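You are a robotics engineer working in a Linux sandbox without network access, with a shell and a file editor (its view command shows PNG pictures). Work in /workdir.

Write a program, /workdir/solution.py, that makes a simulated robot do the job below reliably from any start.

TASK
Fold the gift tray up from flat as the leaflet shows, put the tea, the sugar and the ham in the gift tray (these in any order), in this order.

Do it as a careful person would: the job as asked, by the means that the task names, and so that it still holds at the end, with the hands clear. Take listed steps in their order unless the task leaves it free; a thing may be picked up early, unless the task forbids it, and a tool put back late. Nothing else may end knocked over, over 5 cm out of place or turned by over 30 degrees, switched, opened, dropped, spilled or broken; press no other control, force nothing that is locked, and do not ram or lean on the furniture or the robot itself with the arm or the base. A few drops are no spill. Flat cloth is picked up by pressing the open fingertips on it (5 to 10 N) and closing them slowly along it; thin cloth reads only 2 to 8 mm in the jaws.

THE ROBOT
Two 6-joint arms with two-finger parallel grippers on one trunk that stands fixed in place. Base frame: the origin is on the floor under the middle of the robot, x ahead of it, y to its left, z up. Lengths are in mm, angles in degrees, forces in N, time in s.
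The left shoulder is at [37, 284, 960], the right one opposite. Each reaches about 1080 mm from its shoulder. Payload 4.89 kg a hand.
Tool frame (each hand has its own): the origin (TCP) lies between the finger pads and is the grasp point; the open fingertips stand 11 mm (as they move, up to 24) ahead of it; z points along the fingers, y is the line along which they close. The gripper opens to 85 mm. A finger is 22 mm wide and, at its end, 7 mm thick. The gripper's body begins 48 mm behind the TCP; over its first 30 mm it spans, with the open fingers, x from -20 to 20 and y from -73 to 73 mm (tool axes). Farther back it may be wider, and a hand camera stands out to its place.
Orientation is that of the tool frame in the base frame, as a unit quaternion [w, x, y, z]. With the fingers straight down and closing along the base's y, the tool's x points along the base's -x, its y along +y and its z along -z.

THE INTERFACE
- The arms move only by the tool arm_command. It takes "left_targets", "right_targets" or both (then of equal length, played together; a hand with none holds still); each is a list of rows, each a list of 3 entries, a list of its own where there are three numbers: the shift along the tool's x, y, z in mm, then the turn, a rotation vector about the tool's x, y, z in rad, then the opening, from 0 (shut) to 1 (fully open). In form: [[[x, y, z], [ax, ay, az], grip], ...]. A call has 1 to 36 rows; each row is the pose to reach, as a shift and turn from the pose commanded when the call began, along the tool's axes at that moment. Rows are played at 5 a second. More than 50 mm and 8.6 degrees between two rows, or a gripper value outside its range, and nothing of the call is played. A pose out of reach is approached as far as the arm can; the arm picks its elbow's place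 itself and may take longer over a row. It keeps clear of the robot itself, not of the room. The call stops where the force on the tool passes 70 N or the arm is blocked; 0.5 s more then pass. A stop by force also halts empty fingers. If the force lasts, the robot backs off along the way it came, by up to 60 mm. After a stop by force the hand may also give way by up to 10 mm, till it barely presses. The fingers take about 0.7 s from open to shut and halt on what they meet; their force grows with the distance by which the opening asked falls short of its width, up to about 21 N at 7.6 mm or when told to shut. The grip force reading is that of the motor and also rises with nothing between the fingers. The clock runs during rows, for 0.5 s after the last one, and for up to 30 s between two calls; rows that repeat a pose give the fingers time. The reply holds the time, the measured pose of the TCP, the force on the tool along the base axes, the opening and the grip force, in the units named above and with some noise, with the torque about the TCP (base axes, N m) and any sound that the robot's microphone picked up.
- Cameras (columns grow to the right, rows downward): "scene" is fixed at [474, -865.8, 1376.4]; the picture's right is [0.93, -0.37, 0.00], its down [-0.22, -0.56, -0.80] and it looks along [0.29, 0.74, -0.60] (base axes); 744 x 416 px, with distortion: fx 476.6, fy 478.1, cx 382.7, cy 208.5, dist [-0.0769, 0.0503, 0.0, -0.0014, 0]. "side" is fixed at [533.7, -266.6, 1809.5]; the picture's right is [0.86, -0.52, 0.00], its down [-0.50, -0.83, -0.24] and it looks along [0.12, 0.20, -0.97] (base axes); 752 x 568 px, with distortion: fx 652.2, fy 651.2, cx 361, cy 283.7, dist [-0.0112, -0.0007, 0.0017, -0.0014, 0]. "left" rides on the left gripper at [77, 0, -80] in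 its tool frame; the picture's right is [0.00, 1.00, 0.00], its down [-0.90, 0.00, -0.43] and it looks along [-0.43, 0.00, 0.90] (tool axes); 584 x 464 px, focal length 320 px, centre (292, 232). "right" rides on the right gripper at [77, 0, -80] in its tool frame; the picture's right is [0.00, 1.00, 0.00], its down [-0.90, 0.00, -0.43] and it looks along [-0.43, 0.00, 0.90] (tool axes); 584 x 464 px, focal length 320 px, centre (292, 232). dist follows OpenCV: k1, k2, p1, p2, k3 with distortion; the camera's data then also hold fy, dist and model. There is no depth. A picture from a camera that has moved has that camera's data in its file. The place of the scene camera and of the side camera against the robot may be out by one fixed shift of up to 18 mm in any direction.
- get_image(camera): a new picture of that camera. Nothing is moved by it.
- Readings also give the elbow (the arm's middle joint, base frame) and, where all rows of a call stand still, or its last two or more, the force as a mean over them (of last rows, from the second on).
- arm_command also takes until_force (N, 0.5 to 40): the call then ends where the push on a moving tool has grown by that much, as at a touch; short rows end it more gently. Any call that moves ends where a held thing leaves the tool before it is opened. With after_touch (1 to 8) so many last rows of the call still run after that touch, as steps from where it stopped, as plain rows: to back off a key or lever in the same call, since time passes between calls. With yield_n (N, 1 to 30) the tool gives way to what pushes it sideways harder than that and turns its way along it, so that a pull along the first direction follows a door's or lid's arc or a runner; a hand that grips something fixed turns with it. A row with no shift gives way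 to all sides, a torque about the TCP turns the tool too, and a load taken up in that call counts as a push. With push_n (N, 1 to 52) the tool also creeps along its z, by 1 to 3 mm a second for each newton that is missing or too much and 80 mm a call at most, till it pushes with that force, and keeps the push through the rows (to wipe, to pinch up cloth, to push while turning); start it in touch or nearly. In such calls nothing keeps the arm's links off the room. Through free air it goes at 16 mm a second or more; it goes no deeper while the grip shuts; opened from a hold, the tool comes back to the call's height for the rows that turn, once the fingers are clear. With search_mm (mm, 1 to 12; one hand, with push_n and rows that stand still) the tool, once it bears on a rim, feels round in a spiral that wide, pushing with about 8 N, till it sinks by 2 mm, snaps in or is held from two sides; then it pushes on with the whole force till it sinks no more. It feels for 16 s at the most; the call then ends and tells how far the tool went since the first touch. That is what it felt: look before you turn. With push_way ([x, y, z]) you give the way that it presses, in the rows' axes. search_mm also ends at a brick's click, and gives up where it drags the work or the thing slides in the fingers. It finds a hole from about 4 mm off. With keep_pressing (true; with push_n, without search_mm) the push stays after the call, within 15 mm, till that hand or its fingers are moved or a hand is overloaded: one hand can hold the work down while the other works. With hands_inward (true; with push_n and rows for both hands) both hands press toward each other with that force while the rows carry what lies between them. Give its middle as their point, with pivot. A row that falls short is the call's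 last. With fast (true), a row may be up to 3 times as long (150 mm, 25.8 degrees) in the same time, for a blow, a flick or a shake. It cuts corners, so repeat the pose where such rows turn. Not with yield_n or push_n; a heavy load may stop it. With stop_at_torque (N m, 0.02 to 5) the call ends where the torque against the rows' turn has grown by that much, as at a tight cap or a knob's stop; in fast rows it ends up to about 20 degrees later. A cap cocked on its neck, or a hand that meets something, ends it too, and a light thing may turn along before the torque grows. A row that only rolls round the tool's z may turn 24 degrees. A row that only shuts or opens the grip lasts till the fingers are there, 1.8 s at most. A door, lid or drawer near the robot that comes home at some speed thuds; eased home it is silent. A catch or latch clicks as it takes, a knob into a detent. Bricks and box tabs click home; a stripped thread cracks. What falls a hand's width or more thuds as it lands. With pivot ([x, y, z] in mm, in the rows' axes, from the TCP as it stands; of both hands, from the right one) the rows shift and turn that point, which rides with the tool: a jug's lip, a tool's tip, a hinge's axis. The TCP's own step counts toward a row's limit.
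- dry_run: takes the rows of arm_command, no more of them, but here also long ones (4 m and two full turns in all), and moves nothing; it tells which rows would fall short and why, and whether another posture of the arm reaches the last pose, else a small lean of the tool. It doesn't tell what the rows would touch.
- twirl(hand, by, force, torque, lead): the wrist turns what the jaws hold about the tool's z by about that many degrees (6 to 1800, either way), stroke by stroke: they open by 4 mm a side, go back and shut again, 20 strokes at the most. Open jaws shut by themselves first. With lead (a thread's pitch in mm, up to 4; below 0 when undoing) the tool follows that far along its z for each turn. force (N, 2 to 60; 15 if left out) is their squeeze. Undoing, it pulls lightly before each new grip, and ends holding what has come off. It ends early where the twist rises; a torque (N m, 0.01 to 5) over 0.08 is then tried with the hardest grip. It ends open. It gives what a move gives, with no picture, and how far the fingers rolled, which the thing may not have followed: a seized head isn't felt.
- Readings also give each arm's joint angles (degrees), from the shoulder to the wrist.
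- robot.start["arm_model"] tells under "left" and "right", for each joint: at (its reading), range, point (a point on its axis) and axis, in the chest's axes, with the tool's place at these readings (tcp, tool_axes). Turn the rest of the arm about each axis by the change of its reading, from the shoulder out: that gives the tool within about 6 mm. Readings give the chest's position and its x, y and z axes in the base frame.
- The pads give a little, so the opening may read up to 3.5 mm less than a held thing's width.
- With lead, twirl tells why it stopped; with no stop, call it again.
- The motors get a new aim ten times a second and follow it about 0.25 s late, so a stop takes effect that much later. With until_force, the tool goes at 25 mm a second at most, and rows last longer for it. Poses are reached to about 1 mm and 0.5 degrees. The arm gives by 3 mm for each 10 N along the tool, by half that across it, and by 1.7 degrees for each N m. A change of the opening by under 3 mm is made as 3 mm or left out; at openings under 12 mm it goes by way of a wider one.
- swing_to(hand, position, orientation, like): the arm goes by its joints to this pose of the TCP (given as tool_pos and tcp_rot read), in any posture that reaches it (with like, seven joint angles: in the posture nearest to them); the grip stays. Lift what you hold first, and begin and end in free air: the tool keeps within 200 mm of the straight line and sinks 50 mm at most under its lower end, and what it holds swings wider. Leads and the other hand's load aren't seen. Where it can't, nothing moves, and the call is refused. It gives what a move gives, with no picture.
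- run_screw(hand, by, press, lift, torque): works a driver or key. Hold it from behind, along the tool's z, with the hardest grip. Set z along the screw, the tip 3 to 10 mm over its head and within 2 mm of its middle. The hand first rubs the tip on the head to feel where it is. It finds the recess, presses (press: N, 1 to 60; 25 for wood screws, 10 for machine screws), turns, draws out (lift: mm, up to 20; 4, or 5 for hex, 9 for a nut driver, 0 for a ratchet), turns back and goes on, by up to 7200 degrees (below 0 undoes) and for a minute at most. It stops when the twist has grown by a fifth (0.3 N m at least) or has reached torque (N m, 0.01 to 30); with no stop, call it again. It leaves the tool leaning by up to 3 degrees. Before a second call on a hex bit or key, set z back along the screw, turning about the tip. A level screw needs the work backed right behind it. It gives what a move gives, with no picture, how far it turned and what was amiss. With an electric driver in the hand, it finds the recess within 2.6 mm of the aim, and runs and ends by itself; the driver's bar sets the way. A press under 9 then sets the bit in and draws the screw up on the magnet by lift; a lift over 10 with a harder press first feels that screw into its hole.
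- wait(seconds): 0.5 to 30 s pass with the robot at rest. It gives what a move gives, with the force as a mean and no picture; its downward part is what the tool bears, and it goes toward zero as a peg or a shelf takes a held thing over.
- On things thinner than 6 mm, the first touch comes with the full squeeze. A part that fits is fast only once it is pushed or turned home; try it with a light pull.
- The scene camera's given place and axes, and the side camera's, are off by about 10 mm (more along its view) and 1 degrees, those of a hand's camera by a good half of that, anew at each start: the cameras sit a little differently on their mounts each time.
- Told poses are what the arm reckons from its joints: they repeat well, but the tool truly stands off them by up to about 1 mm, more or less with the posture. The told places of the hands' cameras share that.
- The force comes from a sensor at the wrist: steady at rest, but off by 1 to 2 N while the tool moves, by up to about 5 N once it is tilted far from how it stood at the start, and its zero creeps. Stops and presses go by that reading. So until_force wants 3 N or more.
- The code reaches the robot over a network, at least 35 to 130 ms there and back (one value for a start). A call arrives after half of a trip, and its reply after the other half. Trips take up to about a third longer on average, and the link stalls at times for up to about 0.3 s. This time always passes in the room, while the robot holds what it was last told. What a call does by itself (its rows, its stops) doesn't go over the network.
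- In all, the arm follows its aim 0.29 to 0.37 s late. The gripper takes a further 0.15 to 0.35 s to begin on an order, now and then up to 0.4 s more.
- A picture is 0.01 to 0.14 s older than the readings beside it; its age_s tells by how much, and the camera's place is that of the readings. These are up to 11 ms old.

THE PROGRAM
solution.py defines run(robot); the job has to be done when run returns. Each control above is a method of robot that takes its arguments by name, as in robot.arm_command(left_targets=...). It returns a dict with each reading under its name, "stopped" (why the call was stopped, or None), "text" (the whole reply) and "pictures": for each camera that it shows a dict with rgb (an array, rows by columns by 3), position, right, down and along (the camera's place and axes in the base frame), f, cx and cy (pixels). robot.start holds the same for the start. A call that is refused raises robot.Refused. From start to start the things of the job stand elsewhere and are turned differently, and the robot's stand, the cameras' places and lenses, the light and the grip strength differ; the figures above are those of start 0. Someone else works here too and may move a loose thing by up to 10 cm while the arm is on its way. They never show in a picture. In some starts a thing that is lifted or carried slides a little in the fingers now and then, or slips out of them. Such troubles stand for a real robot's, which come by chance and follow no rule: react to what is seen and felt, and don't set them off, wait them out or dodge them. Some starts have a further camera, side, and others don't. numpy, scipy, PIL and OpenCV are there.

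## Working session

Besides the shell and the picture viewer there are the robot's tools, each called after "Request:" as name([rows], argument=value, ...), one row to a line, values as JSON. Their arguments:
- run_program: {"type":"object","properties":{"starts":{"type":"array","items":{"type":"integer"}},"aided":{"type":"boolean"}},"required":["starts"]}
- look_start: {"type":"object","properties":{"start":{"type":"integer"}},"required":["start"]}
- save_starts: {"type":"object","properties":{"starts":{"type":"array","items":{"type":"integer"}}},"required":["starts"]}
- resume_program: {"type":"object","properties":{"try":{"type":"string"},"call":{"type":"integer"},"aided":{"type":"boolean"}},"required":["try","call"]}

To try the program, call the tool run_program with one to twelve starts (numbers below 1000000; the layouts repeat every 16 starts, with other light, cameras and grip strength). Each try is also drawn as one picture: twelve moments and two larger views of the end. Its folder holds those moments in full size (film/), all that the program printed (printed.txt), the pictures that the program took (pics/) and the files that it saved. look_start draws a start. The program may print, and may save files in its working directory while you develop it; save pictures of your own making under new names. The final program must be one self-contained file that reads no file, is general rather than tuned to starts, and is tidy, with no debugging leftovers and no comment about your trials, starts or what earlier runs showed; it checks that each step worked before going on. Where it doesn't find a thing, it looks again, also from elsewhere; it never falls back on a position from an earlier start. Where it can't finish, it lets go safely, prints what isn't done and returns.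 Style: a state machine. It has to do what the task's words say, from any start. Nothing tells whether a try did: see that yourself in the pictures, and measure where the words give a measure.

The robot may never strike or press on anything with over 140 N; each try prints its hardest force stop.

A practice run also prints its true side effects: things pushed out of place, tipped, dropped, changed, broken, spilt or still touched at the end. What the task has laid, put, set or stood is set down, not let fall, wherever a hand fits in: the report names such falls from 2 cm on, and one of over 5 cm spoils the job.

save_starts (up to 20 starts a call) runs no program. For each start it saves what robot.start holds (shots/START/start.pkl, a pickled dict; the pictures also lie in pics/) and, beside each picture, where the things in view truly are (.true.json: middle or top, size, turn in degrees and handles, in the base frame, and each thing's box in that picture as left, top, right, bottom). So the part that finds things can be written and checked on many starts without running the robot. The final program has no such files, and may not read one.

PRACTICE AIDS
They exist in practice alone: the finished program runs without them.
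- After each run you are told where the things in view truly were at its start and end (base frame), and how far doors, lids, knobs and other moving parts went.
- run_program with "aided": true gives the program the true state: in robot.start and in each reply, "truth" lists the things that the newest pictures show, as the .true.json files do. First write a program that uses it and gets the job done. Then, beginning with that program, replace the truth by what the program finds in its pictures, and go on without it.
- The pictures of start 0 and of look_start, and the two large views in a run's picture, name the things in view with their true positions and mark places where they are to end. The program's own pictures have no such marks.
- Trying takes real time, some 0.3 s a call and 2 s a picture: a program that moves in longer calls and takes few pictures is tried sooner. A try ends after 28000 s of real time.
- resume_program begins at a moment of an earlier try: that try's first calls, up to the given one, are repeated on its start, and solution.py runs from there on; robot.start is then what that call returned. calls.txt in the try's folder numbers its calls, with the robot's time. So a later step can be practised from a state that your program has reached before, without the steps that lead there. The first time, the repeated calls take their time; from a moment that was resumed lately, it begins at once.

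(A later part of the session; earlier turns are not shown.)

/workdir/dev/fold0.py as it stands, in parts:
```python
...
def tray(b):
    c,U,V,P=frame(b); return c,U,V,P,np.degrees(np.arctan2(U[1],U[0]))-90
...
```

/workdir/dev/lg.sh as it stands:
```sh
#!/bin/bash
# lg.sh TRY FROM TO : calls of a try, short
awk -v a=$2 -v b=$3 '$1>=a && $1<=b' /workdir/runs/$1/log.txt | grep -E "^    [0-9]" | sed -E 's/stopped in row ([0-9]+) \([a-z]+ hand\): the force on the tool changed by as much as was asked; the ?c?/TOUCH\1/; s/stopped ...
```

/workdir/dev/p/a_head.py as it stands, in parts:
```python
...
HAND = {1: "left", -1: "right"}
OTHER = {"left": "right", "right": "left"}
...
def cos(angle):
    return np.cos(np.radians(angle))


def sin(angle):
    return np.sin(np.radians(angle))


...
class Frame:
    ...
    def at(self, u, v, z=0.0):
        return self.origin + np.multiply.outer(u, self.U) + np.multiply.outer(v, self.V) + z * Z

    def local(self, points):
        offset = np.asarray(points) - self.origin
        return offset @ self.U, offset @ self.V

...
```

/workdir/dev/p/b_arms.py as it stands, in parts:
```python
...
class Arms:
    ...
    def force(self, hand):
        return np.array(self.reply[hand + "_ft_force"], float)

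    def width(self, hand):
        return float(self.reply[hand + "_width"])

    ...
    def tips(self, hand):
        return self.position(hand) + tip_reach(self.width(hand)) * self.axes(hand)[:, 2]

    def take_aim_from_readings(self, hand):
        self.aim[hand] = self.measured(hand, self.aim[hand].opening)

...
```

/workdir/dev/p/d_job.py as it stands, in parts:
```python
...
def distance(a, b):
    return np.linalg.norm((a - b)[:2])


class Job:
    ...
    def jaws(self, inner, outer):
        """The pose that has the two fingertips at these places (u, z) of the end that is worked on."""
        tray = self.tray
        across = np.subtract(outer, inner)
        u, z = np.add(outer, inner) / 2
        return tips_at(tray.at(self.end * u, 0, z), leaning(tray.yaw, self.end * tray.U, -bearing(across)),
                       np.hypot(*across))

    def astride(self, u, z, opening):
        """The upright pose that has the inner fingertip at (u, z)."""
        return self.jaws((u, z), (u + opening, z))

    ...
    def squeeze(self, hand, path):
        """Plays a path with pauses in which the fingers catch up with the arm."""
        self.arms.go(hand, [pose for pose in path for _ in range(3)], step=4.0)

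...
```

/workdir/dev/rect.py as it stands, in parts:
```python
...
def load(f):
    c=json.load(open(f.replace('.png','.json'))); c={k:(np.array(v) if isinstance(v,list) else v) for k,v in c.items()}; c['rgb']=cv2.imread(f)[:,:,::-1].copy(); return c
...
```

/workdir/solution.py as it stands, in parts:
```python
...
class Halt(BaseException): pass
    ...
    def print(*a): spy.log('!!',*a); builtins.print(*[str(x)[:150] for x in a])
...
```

```bash
cd /workdir; sed -n 350,700p dev/p/d_job.py; cat dev/p/z_dbg.py dev/p/x_t.py dev/res.sh dev/mk.sh dev/rolls.sh
```

```text
        poses = {}
        for hand in HANDS:
            spot = line.at(105 * SIDE[hand], 0, CARD)
            poses[hand] = tips_at(spot, leaning(line.yaw, SIDE[hand] * line.U + line.V / 2, 12))
        self.withdraw(*HANDS)
        self.travel(**{hand: raised(pose, 35) for hand, pose in poses.items()})
        for hand, pose in poses.items():
            self.touch_card(hand, pose)
        self.arms.play({hand: [self.arms.aim[hand]] * 3 for hand in HANDS}, push_n=12, keep_pressing=True)
        if not shows_gold([self.picture(hand) for hand in HANDS], tray):
            raise Setback("the blank has moved")
        turning = self.bench(TURNING_INSET).origin if abs(turn) > 15 else goal.origin
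        stages = [(turning, angle) for angle in np.linspace(0, turn, 2 + int(abs(turn) / 5))] + [(goal.origin, turn)]
        paths = {}
        for hand in HANDS:
            turned = [(place, swung(self.arms.aim[hand], tray.origin, spin(Z, angle))) for place, angle in stages]
            paths[hand] = [pose._replace(position=pose.position + place - tray.origin) for place, pose in turned]
        self.arms.play(paths, step=12.0, turn=5.0, push_n=12, keep_pressing=True)
        self.tray = goal
        self.lift_clear(*HANDS)
        return "inspect"

    def touch_card(self, hand, pose):
        """Comes down on flat card, and checks that it is met at the right height."""
        if not self.arms.touch(hand, raised(pose, -6)) or abs(self.arms.position(hand)[2] - pose.position[2]) > 6:
            raise Setback("the card isn't felt where it was seen")

    def carry(self):
        """Takes the tray by a standing long wall, and slides it to the chosen place and yaw."""
        tray, (goal, turn) = self.tray, self.move
        walls = self.folds.walls
        side = min((side for side in (BACK, FRONT) if walls[side] > 45), key=walls.get)
        yaw = min((tray.yaw - 90, tray.yaw + 90), key=lambda yaw: max(abs(yaw), abs(yaw + turn)))
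        hand = self.nearer_hand(tray.origin)
        grip = tips_at(tray.at(0, side * (BASE_V + 1), 27), upright(yaw))
        self.withdraw(OTHER[hand])
        self.travel(**{hand: raised(grip, 45)._replace(opening=45.0)})
        if self.arms.go(hand, [grip._replace(opening=45.0)], step=5.0, until_force=4):
            raise Setback("the fingers met the wall's edge")
        self.arms.set_opening(hand, 0.0)
        if not 1.0 < self.arms.width(hand) < 6.0:
            raise Setback("the wall isn't between the fingers")
        path = []
        for share in np.linspace(0, 1, 3 + int(abs(turn) / 6))[1:]:
            pose = swung(grip, tray.origin, spin(Z, share * turn))
            path.append(pose._replace(position=pose.position + share * (goal.origin - tray.origin) + 0.5 * Z))
        self.tray = goal
        self.arms.go(hand, path, step=15.0)
        self.arms.set_opening(hand, 40.0)
        return "inspect"

    # ---- states: folding

    def hold_base(self, worker):
        """Has the other hand press the base down, and the worker look where the tray then lies."""
        holder, tray = OTHER[worker], self.tray
        self.withdraw(worker)
        pose = tips_at(tray.at(52 * SIDE[holder], -8, CARD), leaning(tray.yaw, SIDE[holder] * tray.U, 9))
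        self.travel(**{holder: raised(pose, 75)})
        self.touch_card(holder, pose)
        self.arms.press(holder, 25)
        found = self.see_tray(worker, self.look_at(worker, tray.at(85 * SIDE[worker], 0), 280, tray.yaw))
        if found is None or not found.near(tray, 8, 4):
            raise Setback("the tray has moved")
        self.tray = found
        return found

    def get_under(self, hand, outside, under):
        """Brings the fingertips down beside an overhanging flap, and in below it."""
        self.travel(**{hand: raised(outside, 50)})
        if self.arms.go(hand, [outside, under], step=5.0, until_force=8):
            self.arms.go(hand, [outside._replace(position=outside.position + 15 * self.edge.V)])
            raise Setback("something is in the way at the table's edge")

    def long_wall(self):
        """Lifts the overhanging long wall, and creases it far enough to stay upright."""
        hand = "left"
        tray = self.hold_base(hand)

        def nail(v, z, lean=LIFT_LEAN):
            return nail_at(tray.at(60 * SIDE[hand], v, z), leaning(tray.yaw, tray.V, lean))

        def behind_wall(angle):
            lean, reach = np.interp(angle, [96, 135], [LIFT_LEAN, 18]), np.interp(angle, [96, 130], [42, 47])
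            return nail(BASE_V + reach * cos(angle) + CARD / 2 * sin(angle),
                        CARD / 2 + reach * sin(angle) - CARD / 2 * cos(angle), lean)

        def felt_angle():
            point = self.arms.tips(hand) - FINGER_HALF_WIDTH * self.arms.axes(hand)[:, 0]
            return bearing([tray.local(point)[1] - BASE_V, point[2] - self.height - CARD / 2]) - 2

        self.get_under(hand, nail(132, -30), nail(109, -30))
        self.arms.go(hand, [behind_wall(angle) for angle in range(0, 151, 10)], step=7.0)
        for angle in range(156, 181, 3):
            self.arms.go(hand, [behind_wall(angle)] * 2)
            if felt_angle() > CREASE_ANGLE - 2 or np.linalg.norm(self.arms.force(hand)) > 30:
                break
        self.arms.wait(8)
        self.arms.go(hand, [behind_wall(angle) for angle in range(150, 74, -15)] + [nail(110, 70)], step=15.0)
        return "inspect"

    def ears(self):
        """Folds the ears of one end in, well past square, so that they stay about square."""
        end, hand = self.end, HAND[self.end]
        tray = self.hold_base(hand)
        axes = leaning(tray.yaw, end * tray.U, 5)

        def behind_ear(side, angle, gap=14.0, height=22.0):
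            return tips_at(tray.at(end * (EAR_U + 38 * cos(angle) + gap * sin(angle)),
                                   side * (BASE_V + 2 - 38 * sin(angle) + gap * cos(angle)), height), axes)

        for side in (FRONT, BACK):
            if self.folds.ears[end, side] < 40:
                self.travel(**{hand: behind_ear(side, -40, gap=28.0)})
                self.arms.go(hand, [behind_ear(side, angle) for angle in np.linspace(-30, EAR_CREASE_ANGLE, 14)],
                             step=9.0)
                self.arms.wait(6)
                self.arms.go(hand, [behind_ear(side, angle) for angle in (125, 100, 75, 55)], step=15.0)
        return "inspect"

    def outer_wall(self):
        """Lifts an end flap by its overhanging side, till the outer wall stands against the ears."""
        end, hand = self.end, HAND[self.end]
        tray = self.hold_base(hand)

        def behind_flap(angle, v=50.0):
            return nail_at(tray.at(end * (BASE_U + 95 * cos(angle) + 9 * sin(angle)), v, 95 * sin(angle) - 30 * cos(angle)),
                           leaning(tray.yaw, tray.V, LIFT_LEAN))

        self.get_under(hand, behind_flap(0, v=73.0), behind_flap(0))
        self.arms.go(hand, [behind_flap(angle) for angle in [*range(10, 101, 10), *[100] * 6]], step=9.0)
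        self.arms.go(hand, [behind_flap(angle) for angle in range(90, 29, -15)] + [behind_flap(30, v=80.0)], step=15.0)
        return "inspect"

    def jaws(self, inner, outer):
        """The pose that has the two fingertips at these places (u, z) of the end that is worked on."""
        tray = self.tray
        across = np.subtract(outer, inner)
        u, z = np.add(outer, inner) / 2
        return tips_at(tray.at(self.end * u, 0, z), leaning(tray.yaw, self.end * tray.U, -bearing(across)),
                       np.hypot(*across))

    def astride(self, u, z, opening):
        """The upright pose that has the inner fingertip at (u, z)."""
        return self.jaws((u, z), (u + opening, z))

    def roll(self):
        """Rolls an end flap over the ears and down inside, and presses its tabs into the slots."""
        hand = HAND[self.end]
        self.hold_base(hand)
        self.arms.clicks = 0
        if self.folds.ends[self.end][0] == "loose":
            self.gather_flap(hand)
        else:
            self.bend_flap(hand)
        # A well creased wall top is what later pushes the tabs into the slots.
        self.arms.wait(6)
        tucked = any(self.tuck_flap(hand, rise) for rise in (5, 8, 11))
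        self.arms.set_opening(hand, 25.0)
        self.arms.fly({hand: [self.astride(92, 80, 25)]}, step=20.0)
        if not tucked:
            raise Setback("the inner wall won't go against the ears")
        self.press_tabs(hand, [0], 22)
        return "inspect"

    def bend_flap(self, hand):
        """Pushes a straight flap upright, and bends it down over the ears."""
        self.travel(**{hand: self.astride(235, 55, 70)})
        self.arms.go(hand, [self.astride(120 + 117 * cos(angle), 117 * sin(angle) - 15, 70)
                            for angle in range(40, 91, 10)], step=10.0)
        self.arms.go(hand, [self.astride(105 + 40 * cos(angle) + 2 * sin(angle), 58 + 40 * sin(angle) - 2 * cos(angle), 70)
                            for angle in range(100, 176, 15)], step=6.0)
        self.squeeze(hand, [self.astride(*point) for point in ((65, 55, 65), (66, 47, 55), (70, 40, 48), (75, 33, 40))])

    def gather_flap(self, hand):
        """Takes a flap that has sprung back into an arch between the jaws, and bends it down again."""
        self.travel(**{hand: self.jaws((106, 115), (175, 67))})
        if self.arms.go(hand, [self.jaws((76, 72), (145, 24))], step=5.0, until_force=6):
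            raise Setback("the fingers met the flap")
        self.arms.go(hand, [self.jaws((42, 72), (111, 24))], step=4.0)
        self.squeeze(hand, [self.jaws((55, 63), (111, 24)), self.jaws((63, 54), (112, 26)), self.jaws((66, 47), (113, 28)),
                            self.jaws((70, 40), (114, 31)), self.astride(75, 33, 40)])

    def tuck_flap(self, hand, rise):
        """Brings the inner wall against the ears; returns whether the double wall is then thin."""
        self.squeeze(hand, [self.astride(82, 26, 31), self.astride(84, 19, 28)])
        # The inner finger goes on alone and rises, so that the tabs ride over the base.
        self.arms.go(hand, [self.astride(100.5, 19 + rise, 28)], step=1.5)
        self.squeeze(hand, [self.astride(u, 19 + rise, opening) for u, opening in ((99.5, 22), (99.5, 16), (104.5, 0))])
        self.squeeze(hand, [self.astride(104.5, 14 + rise, 0)])
        if self.arms.width(hand) < 12.5:
            return True
        self.arms.set_opening(hand, 28.0)
        return False

    def squeeze(self, hand, path):
        """Plays a path with pauses in which the fingers catch up with the arm."""
        self.arms.go(hand, [pose for pose in path for _ in range(3)], step=4.0)

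    def seat(self):
        """Presses a rolled end down once more, over each of its tabs."""
        hand = HAND[self.end]
        self.hold_base(hand)
        self.press_tabs(hand, [30, -30], 30)
        return "inspect"

    def press_tabs(self, hand, places, force):
        """Presses on the double wall; it is locked if its tabs click or it sinks to its full depth."""
        for v in places:
            seated = tips_at(self.tray.at(self.end * 102, v, WALL + CARD / 2), upright(self.tray.yaw))
            self.arms.fly({hand: [raised(seated, 22)]})
            if not self.arms.touch(hand, raised(seated, -3)) or self.arms.position(hand)[2] > seated.position[2] + 7:
                raise Setback("the end wall hasn't stayed rolled")
            self.arms.press(hand, force, rows=6)
            sunk = self.arms.position(hand)[2] < seated.position[2] + 1.2
            self.arms.fly({hand: [raised(seated, 22)]})
        if sunk or self.arms.clicks >= 2:
            self.locked.add(self.end)

    # ---- states: packing

    def next_packing_step(self, picture):
        self.packed |= {name for name in GOODS if shows_in_tray(picture, name, self.tray)}
        return "done" if len(self.packed) == len(GOODS) else "pack"

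    def in_tray(self, point):
        u, v = self.tray.local(point)
        return abs(u) < GOLD_U - 8 and abs(v) < GOLD_V - 8

    def pack(self):
        """Puts the next of the goods in its place in the tray."""
        name = next(name for name in GOODS if name not in self.packed)
        hand = self.locate(name)
        if self.in_tray(self.goods[name].origin):
            self.packed.add(name)
            return "inspect"
        grip = self.pick_up(name, hand)
        taken_from = self.goods[name].origin
        u, v = GOODS[name].place

        def bringing_to(spot):
            pose = swung(grip, taken_from, spin(Z, self.tray.yaw - bearing(grip.axes[:, 1]) + 90))
            return pose._replace(position=pose.position + spot - taken_from)

        # It travels low, and rises only as it nears the tray.
        share = max(0.0, 1 - 190 / distance(taken_from, self.tray.origin))
        near = grip._replace(position=grip.position + share * (self.tray.origin - taken_from))
        self.bring(name, hand, [raised(near, 35), raised(near, OVER_WALLS)])
        for _ in range(3):
            expected, over = self.tray, self.tray.at(u, 0, CARD + OVER_WALLS)
            self.bring(name, hand, [bringing_to(over)])
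            picture = self.picture(hand)
            found = self.see_tray(hand, picture)
            if found is None:
                raise Setback("the tray isn't under the hand")
            if found.near(expected, 10, 5):
                break
            self.tray = found
        else:
            raise Setback("the tray doesn't lie still")
        seen = find_goods(picture, name, Grid(over, 90, 1.0))
        slip = min(seen, key=lambda item: item[0])[1].origin - over if seen else np.zeros(3)
        spot = self.tray.at(u, v, CARD) - slip
        self.bring(name, hand, [bringing_to(spot + OVER_WALLS * Z)])
        self.set_down(name, hand, bringing_to(spot))
        self.goods[name] = Frame(self.tray.at(u, v), 0.0)
        return "inspect"

    def locate(self, name):
        """Finds one of the goods from close by; returns the hand that is over it."""
        for attempt in range(5):
            if name in self.goods:
                expected = self.goods[name]
                hand = self.nearer_hand(expected.origin)
                self.withdraw(OTHER[hand])
                picture = self.look_at(hand, expected.origin, 250, 0.0)
                if self.note_goods([picture], Grid(expected.origin, 220, 1.0), [name]):
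                    if distance(self.goods[name].origin, expected.origin) < 30:
                        return hand
                    continue
            self.scan(wide=attempt > 0)
            self.note_goods(self.survey_pictures, self.table_grid(2.0), [name])
        raise Setback(f"the {name} isn't to be seen")

    def grip_pose(self, name, hand):
        good, kind = self.goods[name], GOODS[name]
        length, width, _ = kind.size
        if length == width:
            others = [other.origin for other in self.goods.values() if other is not good]

            def crowding(yaw):
                fingers = [Frame(good.origin, yaw).at(side * 45, 0) for side in (1, -1)]
                room = min([distance(finger, other) for finger in fingers for other in others] + [85])
                return abs(yaw) / 20 - room

            yaw = min(range(-75, 91, 15), key=crowding)
        else:
            yaw = wrap(good.yaw + 90 * (kind.span == width), 180)
        pose = tips_at(good.origin + 6 * Z, upright(yaw), kind.span)
        return within_reach(hand, pose, good.origin + 6 * Z, pose.axes[:, 1])

    def pick_up(self, name, hand):
        """Grips one of the goods and lifts it a little; returns the pose in which it was taken."""
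        width = GOODS[name].span
        opening = min(width + 24, FULL_OPENING)
        for _ in range(3):
            expected = self.goods[name]
            hover = raised(self.grip_pose(name, hand), 40)._replace(opening=opening)
            if distance(self.arms.position(hand), hover.position) > 15 or self.arms.tips(hand)[2] > self.height + 80:
                self.travel(**{hand: hover})
            if not self.note_goods([self.picture(hand)], Grid(expected.origin, 160, 1.0), [name]):
                raise Setback(f"the {name} is no longer there")
            if self.goods[name].near(expected, 12, 12 if GOODS[name].size[0] != GOODS[name].size[1] else 180):
                break
        else:
            raise Setback(f"the {name} doesn't lie still")
        grip = self.grip_pose(name, hand)
        self.arms.go(hand, [raised(grip, 30)._replace(opening=opening)])
        if self.arms.go(hand, [grip._replace(opening=opening)], step=4.0, until_force=4):
            raise Setback(f"the fingers met something beside the {name}")
        self.arms.set_opening(hand, width - 6)
        grip = grip._replace(opening=width - 6)
        self.held = hand, grip
        self.bring(name, hand, [raised(grip, 35)])
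        return grip

    def bring(self, name, hand, path):
        """Moves what is held along a path, checking the hold before and after."""
        for poses in ([], path):
            if poses:
                self.arms.go(hand, poses, step=25.0, turn=6.0)
            if abs(self.arms.width(hand) - GOODS[name].span + 1) > 4:
                self.held = None
                raise Setback(f"the {name} isn't held")

    def set_down(self, name, hand, pose):
        if not self.arms.touch(hand, raised(pose, -5), force=3.5):
            raise Setback(f"the {name} met no ground")
        if self.arms.position(hand)[2] > pose.position[2] + 12:
            raise Setback(f"the {name} met something on the way down")
        self.arms.set_opening(hand, GOODS[name].span + 7)
        self.held = None
        self.lift_clear(hand)


def run(robot):
    Job(robot).run()

# ======== development only ========
import pickle, traceback, builtins
np.set_printoptions(precision=1, suppress=True, linewidth=220)
class Spy:
    def __init__(s,r):
        s.r=r; s.start=r.start; s.Refused=r.Refused; s.n=0; s.truth={}; s.f=open('log.txt','w'); s.last=r.start; s.note(r.start); s.pics=[]
    def note(s,rep):
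        for t in rep.get('truth') or []: s.truth[t['name']]=t
    def log(s,*a): builtins.print(*a,file=s.f,flush=True)
    def angles(s):
        if 'gift tray' not in s.truth: return ''
        g=lambda n:('%.0f'%s.truth['gift tray '+n]['now']) if 'gift tray '+n in s.truth else '?'
        T=s.truth['gift tray']
        return ' '.join(['w',g('back wall'),g('front wall'),*[f"|{e[0]} e {g(e+' back ear')} {g(e+' front ear')} o {g(e+' outer wall')} {g(e+' wall top')} {g(e+' inner wall')}" for e in HANDS],'|',*['%.0f'%v for v in T['centre']],str(T['yaw']),str(T['tilt'] or '')])
    def call(s,name,**k):
        rep=getattr(s.r,name)(**k); s.n+=1; s.note(rep)
        if name!='get_image':
            s.last=rep
            hs=[h for h in HANDS if h+'_targets' in k]
            extra=[l for l in rep['text'].splitlines() if not l.startswith(('left_','right_','t:','chest','left joints','right joints','stopped','stops so far'))]
            s.log(f"    {s.n} t{rep['t']:.0f}",*[f"{h[0]}{len(k[h+'_targets'])} {np.array(rep[h+'_tool_pos'])} F{np.array(rep[h+'_ft_force'])} w{rep[h+'_width']}" for h in hs],*[f'{a}={b}' for a,b in k.items() if a in('until_force','push_n')],(rep['stopped'] or '')[:90],*extra,s.angles())
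        else:
            s.log(f"    {s.n} picture {k['camera']}"); s.pics.append((s.n,k['camera'],{a:b for a,b in rep['pictures'][k['camera']].items() if a!='rgb'},dict(s.truth)))
        return rep
    def arm_command(s,**k): return s.call('arm_command',**k)
    def get_image(s,**k): return s.call('get_image',**k)
    def wait(s,**k): return s.call('wait',**k)
    def dry_run(s,**k): return s.r.dry_run(**k)
STOP_AT=None
class Halt(BaseException): pass
def spy_states(job,spy):
    for name in ('survey','calibrate','inspect','clear','slide','carry','long_wall','ears','outer_wall','roll','seat','pack'):
        if not hasattr(job,name): continue
        def w(f=getattr(job,name),name=name):
            pass
            spy.log(f'>> {name} (after call {spy.n})')
            saved[spy.n]=(name,freeze({k:v for k,v in job.__dict__.items() if k not in('robot','arms','survey_pictures') and not callable(v)}),freeze(job.arms.aim))
            if name==STOP_AT: raise Halt()
            r=f()
            if name in('inspect','calibrate','survey'):
                F=job.folds
                spy.log(f'== {name}: tray',job.tray.origin,round(job.tray.yaw,1),'edge',round(job.edge.origin[0]),round(job.edge.yaw,1),'u',job.bench_u,
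                        '' if F is None else f'w {list(F.walls.values())} e {list(F.ears.values())} {[(v[0],v[1][0]) for v in F.ends.values()]}',{n:(g.origin[:2].round().tolist(),round(g.yaw)) for n,g in job.goods.items()} if name=='calibrate' or len(job.locked)==2 else '',job.mount if name=='calibrate' else '','->',r,'\n      truth',spy.angles())
            return r
        setattr(job,name,w)
saved={}
def freeze(v):
    if isinstance(v,Frame): return ('#F',v.origin.tolist(),float(v.yaw))
    if isinstance(v,Pose): return ('#P',*[freeze(x) for x in v])
    if isinstance(v,Folds): return ('#O',*[freeze(x) for x in v])
    if isinstance(v,np.ndarray): return ('#A',v.tolist())
    if isinstance(v,Counter): return ('#C',dict(v))
    if isinstance(v,dict): return {k:freeze(x) for k,x in v.items()}
    if isinstance(v,(list,tuple)): return type(v)(freeze(x) for x in v)
    if isinstance(v,np.generic): return v.item()
    return v
def thaw(v):
    if isinstance(v,tuple) and v and isinstance(v[0],str) and v[0][0]=='#':
        return {'#F':lambda:Frame(v[1],v[2]),'#P':lambda:Pose(*map(thaw,v[1:])),'#O':lambda:Folds(*map(thaw,v[1:])),'#A':lambda:np.array(v[1]),'#C':lambda:Counter(v[1])}[v[0]]()
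    if isinstance(v,dict): return {k:thaw(x) for k,x in v.items()}
    if isinstance(v,(list,tuple)): return type(v)(thaw(x) for x in v)
    return v
RESUME=None
def tweak(job): pass
def run(robot):
    global print
    spy=Spy(robot)
    def print(*a): spy.log('!!',*a); builtins.print(*[str(x)[:150] for x in a])
    job=Job(spy); state='survey'
    if RESUME:
        spy.n,state,d,aim=RESUME; job.__dict__.update(thaw(d)); job.arms.aim=thaw(aim) if aim else job.arms.aim
        job.visits[state]-=1
    state=tweak(job) or state
    spy_states(job,spy)
    try: job.run(state)
    except Halt: pass
    except Exception: spy.log(traceback.format_exc()); raise
    finally:
        pickle.dump((spy.pics,job.mount,job.height),open('pics.pkl','wb')); open('states.txt','w').write(repr(saved))
def show(job,label):
    A=job.arms; T=job.robot.truth; hand=HAND[job.end]; o=OTHER[hand]
    e='left' if distance(np.array(T['gift tray left outer wall']['centre']),job.tray.at(job.end*108,0))<60 else 'right'
    g=lambda n:T[f'gift tray {e} {n}']['now']
    t=A.tips(hand); u,v=job.tray.local(t)
    builtins.print(label,f'tips u{job.end*u:.1f} z{t[2]-job.height:.1f} w{A.width(hand):.1f} F',A.force(hand),'H',A.force(o),f'hz{A.tips(o)[2]-job.height:.1f} |',g('outer wall'),g('wall top'),g('inner wall'),'e',g('front ear'),g('back ear'),T['gift tray']['centre'],T['gift tray']['tilt'])
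def tweak(job):
    A=job.arms; hand=HAND[job.end]
    job.tray=Frame([691.0,1.0,job.height],0.0)
    A.aim[hand]=job.astride(75,33,40); A.take_aim_from_readings(OTHER[hand])
    job.squeeze(hand,[job.astride(82,26,31)]); show(job,'a')
    job.squeeze(hand,[job.astride(84,19,28)]); show(job,'b')
    try:
        for u,z in ((86,19.5),(88,20),(90,21),(92,22),(94,23),(96,24)):
            A.go(hand,[job.astride(u,z,28)]*2); show(job,u)
    except Setback as e: builtins.print(e)
    job.let_go=lambda:None
    return 'done'
#!/bin/bash
# res.sh TRY CALL [extra files]  : dev build that resumes at a saved state
cd /workdir; t=$1; c=$2; shift; shift
python3 - <<P
d=eval(open('runs/$t/states.txt').read())
open('dev/p/y_res.py','w').write('RESUME='+repr(($c,*d[$c]))+'\n')
print(d[$c][0])
P
dev/mk.sh z_dbg.py y_res.py "$@"
#!/bin/bash
cd /workdir/dev/p; cat a_head.py b_arms.py c_eyes.py d_job.py "$@" > /workdir/solution.py; python3 -m py_compile /workdir/solution.py
#!/bin/bash
# rolls.sh TRY.. : key numbers of every roll
for t in "$@"; do t=$(basename $t); python3 - $t <<'P'
import sys,re
t=sys.argv[1]; L=open(f'/workdir/runs/{t}/log.txt').read().splitlines()
cnt=0
for i,l in enumerate(L):
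    if l.startswith('>> roll') and cnt<2:
        cnt+=1; seg=[]
        for m in L[i+1:]:
            if m.startswith('>>'): break
            seg.append(m)
        k=max(j for j,m in enumerate(seg) if 'picture' in m) if any('picture' in m for m in seg) else 0
        out=[]
        for m in seg[k+3:k+9]:
            a=re.search(r'\|l e (\S+) (\S+) o (\S+) (\S+) (\S+) \|r e (\S+) (\S+) o (\S+) (\S+) (\S+) \| (\S+) (\S+)',m)
            f=re.search(r'(\d+\.?\d*) *\] F\[([^\]]*)\] w(\S+)',m)
            if a: out.append((a.groups(),f.groups() if f else None))
        if not out: continue
        s=0 if abs(int(out[0][0][3])-int(L[i-1].split('|l')[1].split()[5]))>20 else 5
        print(t[4:],' '.join(f"[{'/'.join(g[s+2:s+5])}"+(f" z{float(f[0]):.0f} F{float(f[1].split()[2]):.0f} w{float(f[2]):.0f}" if f else '')+']' for g,f in out),'ears',out[0][0][s:s+2],'dy',int(out[-1][0][11])-int(out[0][0][11]))
P
done
```

```bash
cd /workdir; ls runs; dev/rolls.sh 034_start16 034_start19 034_start22 034_start18 034_start20 034_start25 031_start12 031_start15 028_start8; dev/lg.sh 034_start19 229 256 230
```

```text
002_start4
003_start4
004_start4
005_start4
006_start4
007_start4
008_start4
009_start4
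010_start7
011_start7
012_start7
013_start7
014_start7
015_start7
016_start7
017_start7
018_start7
019_start7
020_start7
021_start7
022_start7
023_start7
024_start10
024_start12
024_start8
025_start7
026_start7
027_start7
028_start1
028_start10
028_start12
028_start8
029_start12
030_start12
031_start12
031_start15
032_start12
033_start12
034_start16
034_start18
034_start19
034_start20
034_start22
034_start25
035_start18
036_start18
start16 [90/67/13 z821 F2 w72] [89/99/26 z798 F4 w41] [89/99/27] [90/71/109 z784 F8 w9] [90/78/101 z784 F-0 w25] [90/79/100 z844 F-0 w25] ears ('95', '90') dy 0
start16 [90/67/13 z821 F2 w71] [90/99/27 z797 F4 w41] [90/99/27] [90/70/110 z784 F11 w9] [90/79/100 z784 F-0 w25] [90/80/100 z844 F0 w25] ears ('90', '90') dy 0
start19 [90/69/12 z820 F3 w71] [89/99/28 z796 F5 w41] [90/99/28] [90/70/110 z785 F13 w9] [90/78/101 z784 F1 w25] [90/79/100 z843 F0 w25] ears ('90', '91') dy 0
start19 [90/67/13 z822 F1 w70] [89/99/27 z798 F3 w40] [90/99/27] [90/71/109 z786 F11 w9] [90/78/101 z786 F-0 w26] [90/79/100 z844 F-0 w26] ears ('90', '90') dy 0
start22 [90/69/12 z820 F2 w71] [90/100/30 z796 F3 w40] [90/100/31] [90/72/108 z785 F10 w9] [90/79/100 z784 F-0 w25] [90/80/100 z844 F-1 w25] ears ('90', '90') dy 2
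start22 [90/68/12 z820 F3 w71] [90/100/26 z796 F5 w41] [90/100/27] [90/71/109 z784 F9 w9] [90/79/100 z784 F0 w25] [90/80/99 z844 F-0 w25] ears ('90', '90') dy -1
start18 [90/69/13 z820 F2 w71] [90/99/26 z797 F3 w40] [90/99/26] [89/80/88 z784 F9 w17] [88/80/81 z784 F0 w25] [52/58/48 z844 F-1 w25] ears ('90', '92') dy 1
start18 [46/1/1 z820 F-0 w70] [46/1/1 z810 F33 w44] [46/1/1] [45/1/1 z802 F3 w24] [44/1/1 z801 F-0 w34] ears ('89', '89') dy -24
start20 [90/70/12 z819 F2 w71] [90/100/30 z796 F4 w40] [90/100/30] [89/83/83 z783 F1 w19] [88/85/70 z782 F0 w28] ears ('90', '90') dy 3
start20 [45/1/1 z819 F0 w71] [45/1/1 z810 F37 w44] [45/1/1] [45/1/1 z808 F2 w26] [45/1/1 z809 F1 w35] ears ('88', '88') dy -11
start25 [90/67/12 z821 F2 w72] [90/100/27 z798 F4 w40] [90/100/27] [89/80/88 z784 F10 w17] [88/74/87 z784 F-0 w25] [52/59/50 z844 F-1 w25] ears ('93', '90') dy 2
start25 [52/58/50 z820 F0 w70] [54/131/-25 z810 F32 w45] [53/134/-28] [13/145/-23 z795 F5 w22] [-0/156/-26 z787 F18 w21] [-0/150/-4 z782 F10 w29] ears ('91', '87') dy -22
start12 [46/1/1 z857 F-0 w70] [46/1/1 z820 F2 w70] [46/1/1 z796 F4 w40] [46/1/1] [46/1/1 z782 F0 w26] [46/1/1 z784 F8 w9] ears ('89', '90') dy 0
start12 [90/68/13 z821 F2 w70] [89/99/29 z797 F4 w40] [89/99/29] [90/70/110 z785 F10 w9] [90/78/101 z785 F0 w25] [90/79/100 z844 F-0 w25] ears ('90', '90') dy 0
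start15 [90/70/12 z820 F2 w71] [89/99/29 z797 F3 w40] [89/99/29] [90/72/108 z785 F11 w9] [90/79/100 z785 F0 w25] [90/80/99 z844 F0 w25] ears ('91', '90') dy 1
start15 [90/68/13 z821 F2 w71] [88/99/28 z797 F4 w40] [88/99/29] [90/72/108 z785 F8 w9] [90/78/101 z785 F-0 w25] [90/79/100 z845 F-0 w25] ears ('90', '90') dy 0
start8 [88/4/3 z858 F0 w71] [90/68/12 z820 F2 w71] [90/99/29 z797 F4 w41] [90/99/30] [90/72/109 z785 F12 w10] [90/79/100 z785 F1 w25] ears ('90', '90') dy 1
start8 [90/95/84 z858 F1 w70] [90/95/84 z820 F3 w71] [90/95/84 z797 F4 w41] [90/95/84] [89/95/84 z784 F10 w10] [89/95/84 z783 F0 w25] ears ('90', '90') dy 0
 229 picture right
 230 t504 r5 [551.8 -53.6 842.1] F[-0.1 0.5 -0.3] w0.0 w 89 90 |l e 87 91 o 46 1 1 |r e 89 90 o 46 1 1 | 544 3 741 -90.0 
 231 t509 r21 [551.3 -53.6 766.8] F[0.7 0.9 0.5] w0.0 f4.0 TOUCH21w 89 90 |l e 87 91 o 46 1 1 |r e 89 90 o 46 1 1 | 544 3 741 -90.0 
 232 t510 r4 [551.3 -53.5 765.9] F[-5.8 -2.1 23.5] w0.0 f25 w 89 90 |l e 87 91 o 46 1 1 |r e 89 90 o 46 1 1 | 544 3 741 -90.0 
 233 t514 l7 [569.4 88. 942.5] F[-0.2 0. 1.3] w0.0 w 89 90 |l e 87 91 o 46 1 1 |r e 89 90 o 46 1 1 | 544 3 741 -90.0 
 234 t516 l1 [570.3 87. 940.2] F[0.1 0. 0.7] w0.0 w 89 90 |l e 87 91 o 46 1 1 |r e 89 90 o 46 1 1 | 544 3 741 -90.0 
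 235 picture left
 236 t518 l7 [544.5 270.8 811.1] F[ 0.3 -0.3 1.3] w70.3 w 89 90 |l e 87 91 o 46 1 1 |r e 89 90 o 46 1 1 | 544 3 741 -90.0 
 237 t522 l18 [542.8 155.5 857.9] F[1.1 1.5 0.2] w70.3 w 89 90 |l e 90 91 o 90 4 3 |r e 89 90 o 46 1 1 | 544 3 741 -90.0 
 238 t526 l14 [542.6 100.8 820.2] F[1.5 0.9 3.4] w70.8 w 89 90 |l e 90 91 o 90 69 12 |r e 89 90 o 46 1 1 | 544 3 741 -90.0 
 239 t530 l16 [542.5 95.2 796.2] F[ 0. -0.8 4.8] w40.8 w 89 90 |l e 90 91 o 89 99 28 |r e 89 90 o 46 1 1 | 544 3 741 -90.0 
 240 t536 w 89 90 |l e 90 90 o 90 99 28 |r e 89 90 o 46 1 1 | 544 3 741 -90.0 
 241 t542 l24 [542.8 107.6 784.7] F[-4.7 6.5 13.4] w9.2 w 89 90 |l e 90 90 o 90 70 110 |r e 89 90 o 46 1 1 | 545 3 741 -90.0 
 242 t544 l2 [543. 107.5 784.2] F[ 0. -0.5 0.8] w25.2 w 89 90 |l e 90 90 o 90 78 101 |r e 89 90 o 46 1 1 | 545 3 741 -90.0 
 243 t545 l4 [543.1 104.9 843.4] F[ 0.4 -0.7 0.3] w25.2 w 89 90 |l e 90 90 o 90 79 100 |r e 89 90 o 46 1 1 | 545 3 741 -90.0 
 244 t547 l1 [543.1 102.7 842.8] F[ 0.4 -1. 1. ] w0.0 w 89 90 |l e 90 90 o 90 79 100 |r e 89 90 o 46 1 1 | 545 3 741 -90.0 
 245 t550 l10 [542.5 102.7 822.9] F[ 0.7 -0.4 2.5] w0.0 f4.0 TOUCH10 heard: click, click w 89 90 |l e 90 90 o 90 81 98 |r e 89 90 o 46 1 1 | 545 3 741 -90.0 
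 246 t552 l6 [542.7 102.1 820.2] F[-5.9 -0.6 21.4] w0.0 f22 w 89 90 |l e 90 90 o 90 95 86 |r e 89 90 o 46 1 1 | 545 3 741 -90.0 
 247 t552 l1 [542.2 103. 834.5] F[0.6 0.1 0.4] w0.0 w 89 90 |l e 90 90 o 90 94 85 |r e 89 90 o 46 1 1 | 545 3 741 -90.0 
 248 t554 l1 [542.5 103.8 842.5] F[0.7 0. 1. ] w0.0 w 89 90 |l e 90 90 o 90 94 85 |r e 89 90 o 46 1 1 | 545 3 741 -90.0 
 249 t556 r6 [550.8 -53.5 888.4] F[ 0.3 0.7 -1.2] w0.0 w 89 90 |l e 90 90 o 90 94 85 |r e 89 90 o 46 1 1 | 545 3 741 -90.0 
 250 t556 r1 [552.1 -53.8 898.7] F[ 0.4 0.8 -0.9] w0.0 w 89 90 |l e 90 90 o 90 94 85 |r e 89 90 o 46 1 1 | 545 3 741 -90.0 
 251 t559 r8 [ 499.4 -338.8 954.1] F[ 0.7 0.8 -0.2] w0.0 w 89 90 |l e 90 90 o 90 94 85 |r e 89 90 o 46 1 1 | 545 3 741 -90.0 
 252 t560 l3 [543.2 103.6 899.9] F[ 0.8 -0.8 0.6] w0.0 w 89 90 |l e 90 90 o 90 94 85 |r e 89 90 o 46 1 1 | 545 3 741 -90.0 
 253 t562 l4 [559.5 0.8 990.1] F[-0.1 -0.2 1.2] w0.0 w 89 90 |l e 90 90 o 90 94 85 |r e 89 90 o 46 1 1 | 545 3 741 -90.0 
 254 picture left
 255 t564 l5 [551.2 57.1 842. ] F[ 0.4 -0.2 1.1] w0.0 w 89 90 |l e 90 90 o 90 94 85 |r e 89 90 o 46 1 1 | 545 3 741 -90.0 
 256 t569 l21 [551.4 57. 767.6] F[ 1.1 -1.2 2.4] w0.0 f4.0 TOUCH21 w 89 90 |l e 90 90 o 90 94 85 |r e 89 90 o 46 1 1 | 545 3 741 -90.0 
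```

```bash
cd /workdir; grep -n "def roll" -A42 runs/034_start18/solution.py; cat runs/036*/printed.txt; python3 - <<'P'
import json
d=json.load(open('/workdir/start0/pics/000_side.true.json')) if __import__('os').path.exists('/workdir/start0/pics/000_side.true.json') else None
print(d)
P
ls shots | head -30
```

```text
1141:    def roll(self):
1142-        """Rolls an end flap over the ears and pinches it shut, till its tabs catch."""
1143-        end, hand = self.end, HAND[self.end]
1144-        tray = self.hold_base(hand)
1145-
1146-        def astride(u, z, opening=70.0):
1147-            """The inner finger's pad is at u, the other finger farther out."""
1148-            return tips_at(tray.at(end * (u + opening / 2), 0, z), upright(tray.yaw), opening)
1149-
1150-        self.arms.clicks = 0
1151-        self.travel(**{hand: astride(235, 55)})
1152-        self.arms.go(hand, [astride(120 + 117 * cos(angle), 117 * sin(angle) - 15) for angle in range(40, 91, 10)],
1153-                     step=10.0)
1154-        self.arms.go(hand, [astride(105 + 40 * cos(angle) + 2 * sin(angle), 58 + 40 * sin(angle) - 2 * cos(angle))
1155-                            for angle in range(100, 176, 15)], step=6.0)
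1156-        # A well creased wall top is what later pushes the tabs into the slots.
1157-        creasing = [(65, 55, 65), (66, 47, 55), (70, 40, 48), (75, 33, 40)]
1158-        self.arms.go(hand, [astride(*point) for point in creasing for _ in range(3)], step=4.0)
1159-        self.arms.wait(6)
1160-        # The fingers rise a little as they shut, which lets the tabs ride over the base.
1161-        closing = [(82, 26, 31), (86, 18, 26), (91, 17, 20), (95, 19, 16), (98, 21, 12), (104.5, 22, 0), (104.5, 16, 0)]
1162-        self.arms.go(hand, [astride(*point) for point in closing for _ in range(3)], step=4.0)
1163-        self.arms.set_opening(hand, 25.0)
1164-        self.arms.fly({hand: [astride(92, 80, 25.0)]}, step=20.0)
1165-        self.press_tabs(hand, [0], 22)
1166-        return "inspect"
1167-
1168-    def seat(self):
1169-        """Presses a rolled end down once more, over each of its tabs."""
1170-        hand = HAND[self.end]
1171-        self.hold_base(hand)
1172-        self.press_tabs(hand, [30, -30], 30)
1173-        return "inspect"
1174-
1175-    def press_tabs(self, hand, places, force):
1176-        """Presses on the double wall; it is locked if its tabs click or it sinks to its full depth."""
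1177-        for v in places:
1178-            seated = tips_at(self.tray.at(self.end * 102, v, WALL + CARD / 2), upright(self.tray.yaw))
1179-            self.arms.fly({hand: [raised(seated, 22)]})
1180-            if not self.arms.touch(hand, raised(seated, -3)) or self.arms.position(hand)[2] > seated.position[2] + 7:
1181-                raise Setback("the end wall hasn't stayed rolled")
1182-            self.arms.press(hand, force, rows=6)
1183-            sunk = self.arms.position(hand)[2] < seated.position[2] + 1.2
a tips u95.6 z27.7 w31.2 F [ 0.1 -1.3  3.8] H [-5.  -1.5 23.9] hz2.4 | 90.0 99.6 40.9 e 90.1 89.7 [691.0, 2.0, 741.0] 0
b tips u97.2 z20.8 w27.2 F [-0.3  1.4  4.8] H [-4.6 -1.6 23.8] hz2.4 | 90.2 99.6 51.9 e 90.0 89.8 [691.0, 2.0, 741.0] 0
86 tips u98.1 z19.1 w26.5 F [ 1.5 -2.4  1.7] H [-4.7 -1.5 24.3] hz2.4 | 90.3 99.5 54.6 e 89.8 89.8 [691.0, 2.0, 741.0] 0
88 tips u99.9 z19.1 w26.7 F [ 1.2 -3.7 -0.7] H [-4.9 -1.5 23.9] hz2.4 | 90.2 99.2 56.9 e 89.7 89.7 [691.0, 2.0, 741.0] 0
90 tips u101.6 z19.8 w26.7 F [ 0.3 -3.6 -1.3] H [-4.8 -1.5 24.1] hz2.4 | 89.8 98.8 59.5 e 89.6 89.6 [691.0, 2.0, 741.0] 0
92 tips u103.0 z20.4 w26.7 F [ 0.2 -4.7 -1.5] H [-4.7 -1.1 24.2] hz2.4 | 88.9 98.1 61.6 e 89.5 89.5 [691.0, 2.0, 741.0] 0
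94 tips u104.8 z21.9 w27.2 F [-0.1 -5.8 -1.8] H [-4.3 -1.1 24.4] hz2.4 | 88.9 97.8 62.0 e 89.5 89.5 [691.0, 3.0, 741.0] 0
96 tips u105.9 z23.1 w27.6 F [ 0.3 -8.1 -1.6] H [-3.7  0.2 23.9] hz2.4 | 88.9 97.7 62.1 e 89.5 89.5 [692.0, 3.0, 741.0] 0
The gift tray is folded, and the tea, the sugar and the ham are in it.
None
0
1
10
11
12
13
14
15
2
3
4
5
6
7
8
9
```

```bash
cd /workdir; cat > dev/p/x_t.py <<'E'
def show(job,label):
    A=job.arms; T=job.robot.truth; hand=HAND[job.end]; o=OTHER[hand]
    e='left' if distance(np.array(T['gift tray left outer wall']['centre']),job.tray.at(job.end*108,0))<60 else 'right'
    g=lambda n:T[f'gift tray {e} {n}']['now']
    t=A.tips(hand); u,v=job.tray.local(t)
    builtins.print(label,f'u{job.end*u:.1f} z{t[2]-job.height:.1f} w{A.width(hand):.1f} g{A.reply[hand+"_gripper_force"]} F',A.force(hand),'H',A.force(o),'|',g('outer wall'),g('wall top'),g('inner wall'),T['gift tray']['centre'],T['gift tray']['tilt'])
def tweak(job):
    A=job.arms; hand=HAND[job.end]
    A.aim[hand]=job.astride(75,33,40); A.take_aim_from_readings(OTHER[hand])
    def pinch(u,z,beta):
        outer=109.5+40*sin(beta)
        return job.jaws((u,z),(outer,z+(outer-u)*sin(beta)/cos(beta)))
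    try:
        job.squeeze(hand,[job.astride(80,26,35)]); show(job,'a')
        for u,z,b in ((80,16,5),(80,8,10),(84,8,10),(88,8,10),(92,8,10),(96,8,10),(100,8,10),(101,8,5),(101,8,0)):
            job.squeeze(hand,[pinch(u,z,b)]); show(job,(u,z,b))
    except Setback as e: builtins.print(e)
    job.let_go=lambda:None
    return 'done'
E
dev/res.sh 034_start18 230 x_t.py
```

```text
roll
```

Request:
resume_program(try="034_start18", call=241, aided=true)

```text
start 18: the program ran to its end; ended at 576 s after 10 calls; force stops 0; side effects: gift is still touched; gift left side is still touched; gift left inner is still touched; picture: runs/037_start18/film.png
truly, at the start (base frame, mm): gift tray middle [803.0, -60.0, 741.0], turned 113.0 degrees; tea middle [761.0, 326.0, 750.0], turned 170.0 degrees; gift tray inside top [799.0, -62.0, 743.0], turned 113.0 degrees; sugar middle [685.0, -358.0, 750.0], turned -177.0 degrees; ham middle [913.0, -384.0, 751.0], turned 45.0 degrees; gift tray left back ear middle [770.0, -220.0, 741.0], turned to 0.0 degrees (shut 90.0, open 0.0); gift tray right back ear middle [665.0, 27.0, 741.0], turned to 0.0 degrees (shut 90.0, open 0.0); gift tray right inner wall middle [726.0, 121.0, 741.0], turned to 0.0 degrees (shut 90.0, open 0.0); gift tray right wall top middle [738.0, 93.0, 741.0], turned to 0.0 degrees (shut 90.0, open 0.0); gift tray back wall middle [716.0, -97.0, 741.0], turned to 0.0 degrees (shut 90.0, open 0.0); gift tray right outer wall middle [750.0, 65.0, 741.0], turned to 0.0 degrees (shut 90.0, open 0.0); gift tray left wall top middle [868.0, -214.0, 741.0], turned to 0.0 degrees (shut 90.0, open 0.0); gift tray left outer wall middle [856.0, -186.0, 741.0], turned to 0.0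 degrees (shut 90.0, open 0.0); gift tray left inner wall middle [880.0, -242.0, 741.0], turned to 0.0 degrees (shut 90.0, open 0.0); gift tray right front ear middle [836.0, 100.0, 741.0], turned to 0.0 degrees (shut 90.0, open 0.0)
truly, at the end (base frame, mm): gift tray middle [691.0, 1.0, 741.0], turned -90.0 degrees; tea middle [761.0, 326.0, 750.0], turned 170.0 degrees; gift tray inside top [695.0, 1.0, 743.0], turned -90.0 degrees; sugar middle [685.0, -358.0, 750.0], turned -177.0 degrees; ham middle [913.0, -384.0, 751.0], turned 45.0 degrees; gift tray left inner wall middle [692.0, 103.0, 771.0], turned to 100.4 degrees (shut 90.0, open 0.0); gift tray left outer wall middle [692.0, 110.0, 769.0], turned to 90.0 degrees (shut 90.0, open 0.0); gift tray left wall top middle [692.0, 106.0, 797.0], turned to 79.9 degrees (shut 90.0, open 0.0); gift tray left back ear middle [729.0, 107.0, 768.0], turned to 89.7 degrees (shut 90.0, open 0.0); gift tray left front ear middle [655.0, 107.0, 768.0], turned to 89.7 degrees (shut 90.0, open 0.0); gift tray right back ear middle [729.0, -104.0, 768.0], turned to 89.2 degrees (shut 90.0, open 0.0); gift tray right front ear middle [654.0, -104.0, 768.0], turned to 89.4 degrees (shut 90.0, open 0.0); gift tray right outer wall middle [691.0, -126.0, 761.0], turned to 46.0 degrees (shut 90.0, open 0.0); gift tray back wall middle [758.0, 1.0, 769.0], turned to 89.4 degrees (shut 90.0, open 0.0); gift tray front wall middle [625.0, 1.0, 769.0], turned to 89.7 degrees (shut 90.0, open 0.0); gift tray right wall top middle [691.0, -147.0, 784.0], turned to 1.3 degrees (shut 90.0, open 0.0)
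truly, parts that move: gift tray left back ear turns from 90 (shut) to 0 (open) degrees: 0 at the start, 0 to 89.7 on the way, 89.7 at the end; gift tray right back ear turns from 90 (shut) to 0 (open) degrees: 0 at the start, 0 to 89.2 on the way, 89.2 at the end; gift tray right inner wall turns from 90 (shut) to 0 (open) degrees: 0 at the start, 0 to 0 on the way, 0 at the end; gift tray right wall top turns from 90 (shut) to 0 (open) degrees: 0 at the start, 0 to 1.3 on the way, 1.3 at the end; gift tray back wall turns from 90 (shut) to 0 (open) degrees: 0 at the start, 0 to 89.6 on the way, 89.4 at the end; gift tray right outer wall turns from 90 (shut) to 0 (open) degrees: 0 at the start, 0 to 46 on the way, 46 at the end; gift tray left wall top turns from 90 (shut) to 0 (open) degrees: 0 at the start, 0 to 99.7 on the way, 79.9 at the end; gift tray left outer wall turns from 90 (shut) to 0 (open) degrees: 0 at the start, 0 to 90.5 on the way, 90 at the end
a u97.0 z27.2 w35.1 g0.8 F [ 0.2 -1.3  3.7] H [-5.  -1.5 23.9] | 90.1 99.5 39.5 [691.0, 2.0, 741.0] 0
(80, 16, 5) u97.2 z19.7 w33.6 g2.6 F [-0.4  2.5  5. ] H [-4.5 -1.5 23.9] | 90.4 99.7 48.7 [691.0, 2.0, 741.0] 0
(80, 8, 10) u98.6 z12.0 w37.9 g1.7 F [-0.4  1.6  3.7] H [-4.8 -1.4 24. ] | 90.4 99.3 53.9 [691.0, 2.0, 741.0] 0
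(84, 8, 10) u100.7 z12.1 w34.0 g2.2 F [2.3 0.9 3.3] H [-4.7 -1.5 24.3] | 90.4 99.1 58.2 [691.0, 2.0, 741.0] 0
(88, 8, 10) u101.5 z11.9 w31.6 g9.3 F [1.  0.3 3.9] H [-4.7 -1.6 23.9] | 90.5 91.3 68.9 [691.0, 2.0, 741.0] 0
(92, 8, 10) u103.6 z12.4 w27.2 g5.7 F [-0.6  0.5  6.1] H [-4.3 -1.7 23.5] | 90.5 79.6 85.9 [691.0, 2.0, 741.0] 0
(96, 8, 10) u106.2 z12.3 w22.8 g5.2 F [-0.7  0.1  6.8] H [-4.1 -1.3 23.6] | 90.4 72.2 98.6 [691.0, 2.0, 741.0] 0
(100, 8, 10) u107.2 z11.9 w19.6 g8.8 F [ 2.  -0.7  6.1] H [-4.1 -1.5 23.9] | 90.5 69.0 105.7 [691.0, 2.0, 741.0] 0
(101, 8, 5) u108.1 z11.6 w12.0 g10.6 F [-1.1  4.2  7.7] H [-3.8 -1.4 25.6] | 90.4 69.9 110.1 [691.0, 1.0, 741.0] 0
(101, 8, 0) u107.0 z10.1 w9.2 g5.0 F [0.5 4.8 5.7] H [-3.7 -0.5 25.6] | 90.0 79.9 100.4 [691.0, 1.0, 741.0] 0
The gift tray is folded, and the tea, the sugar and the ham are in it.
```

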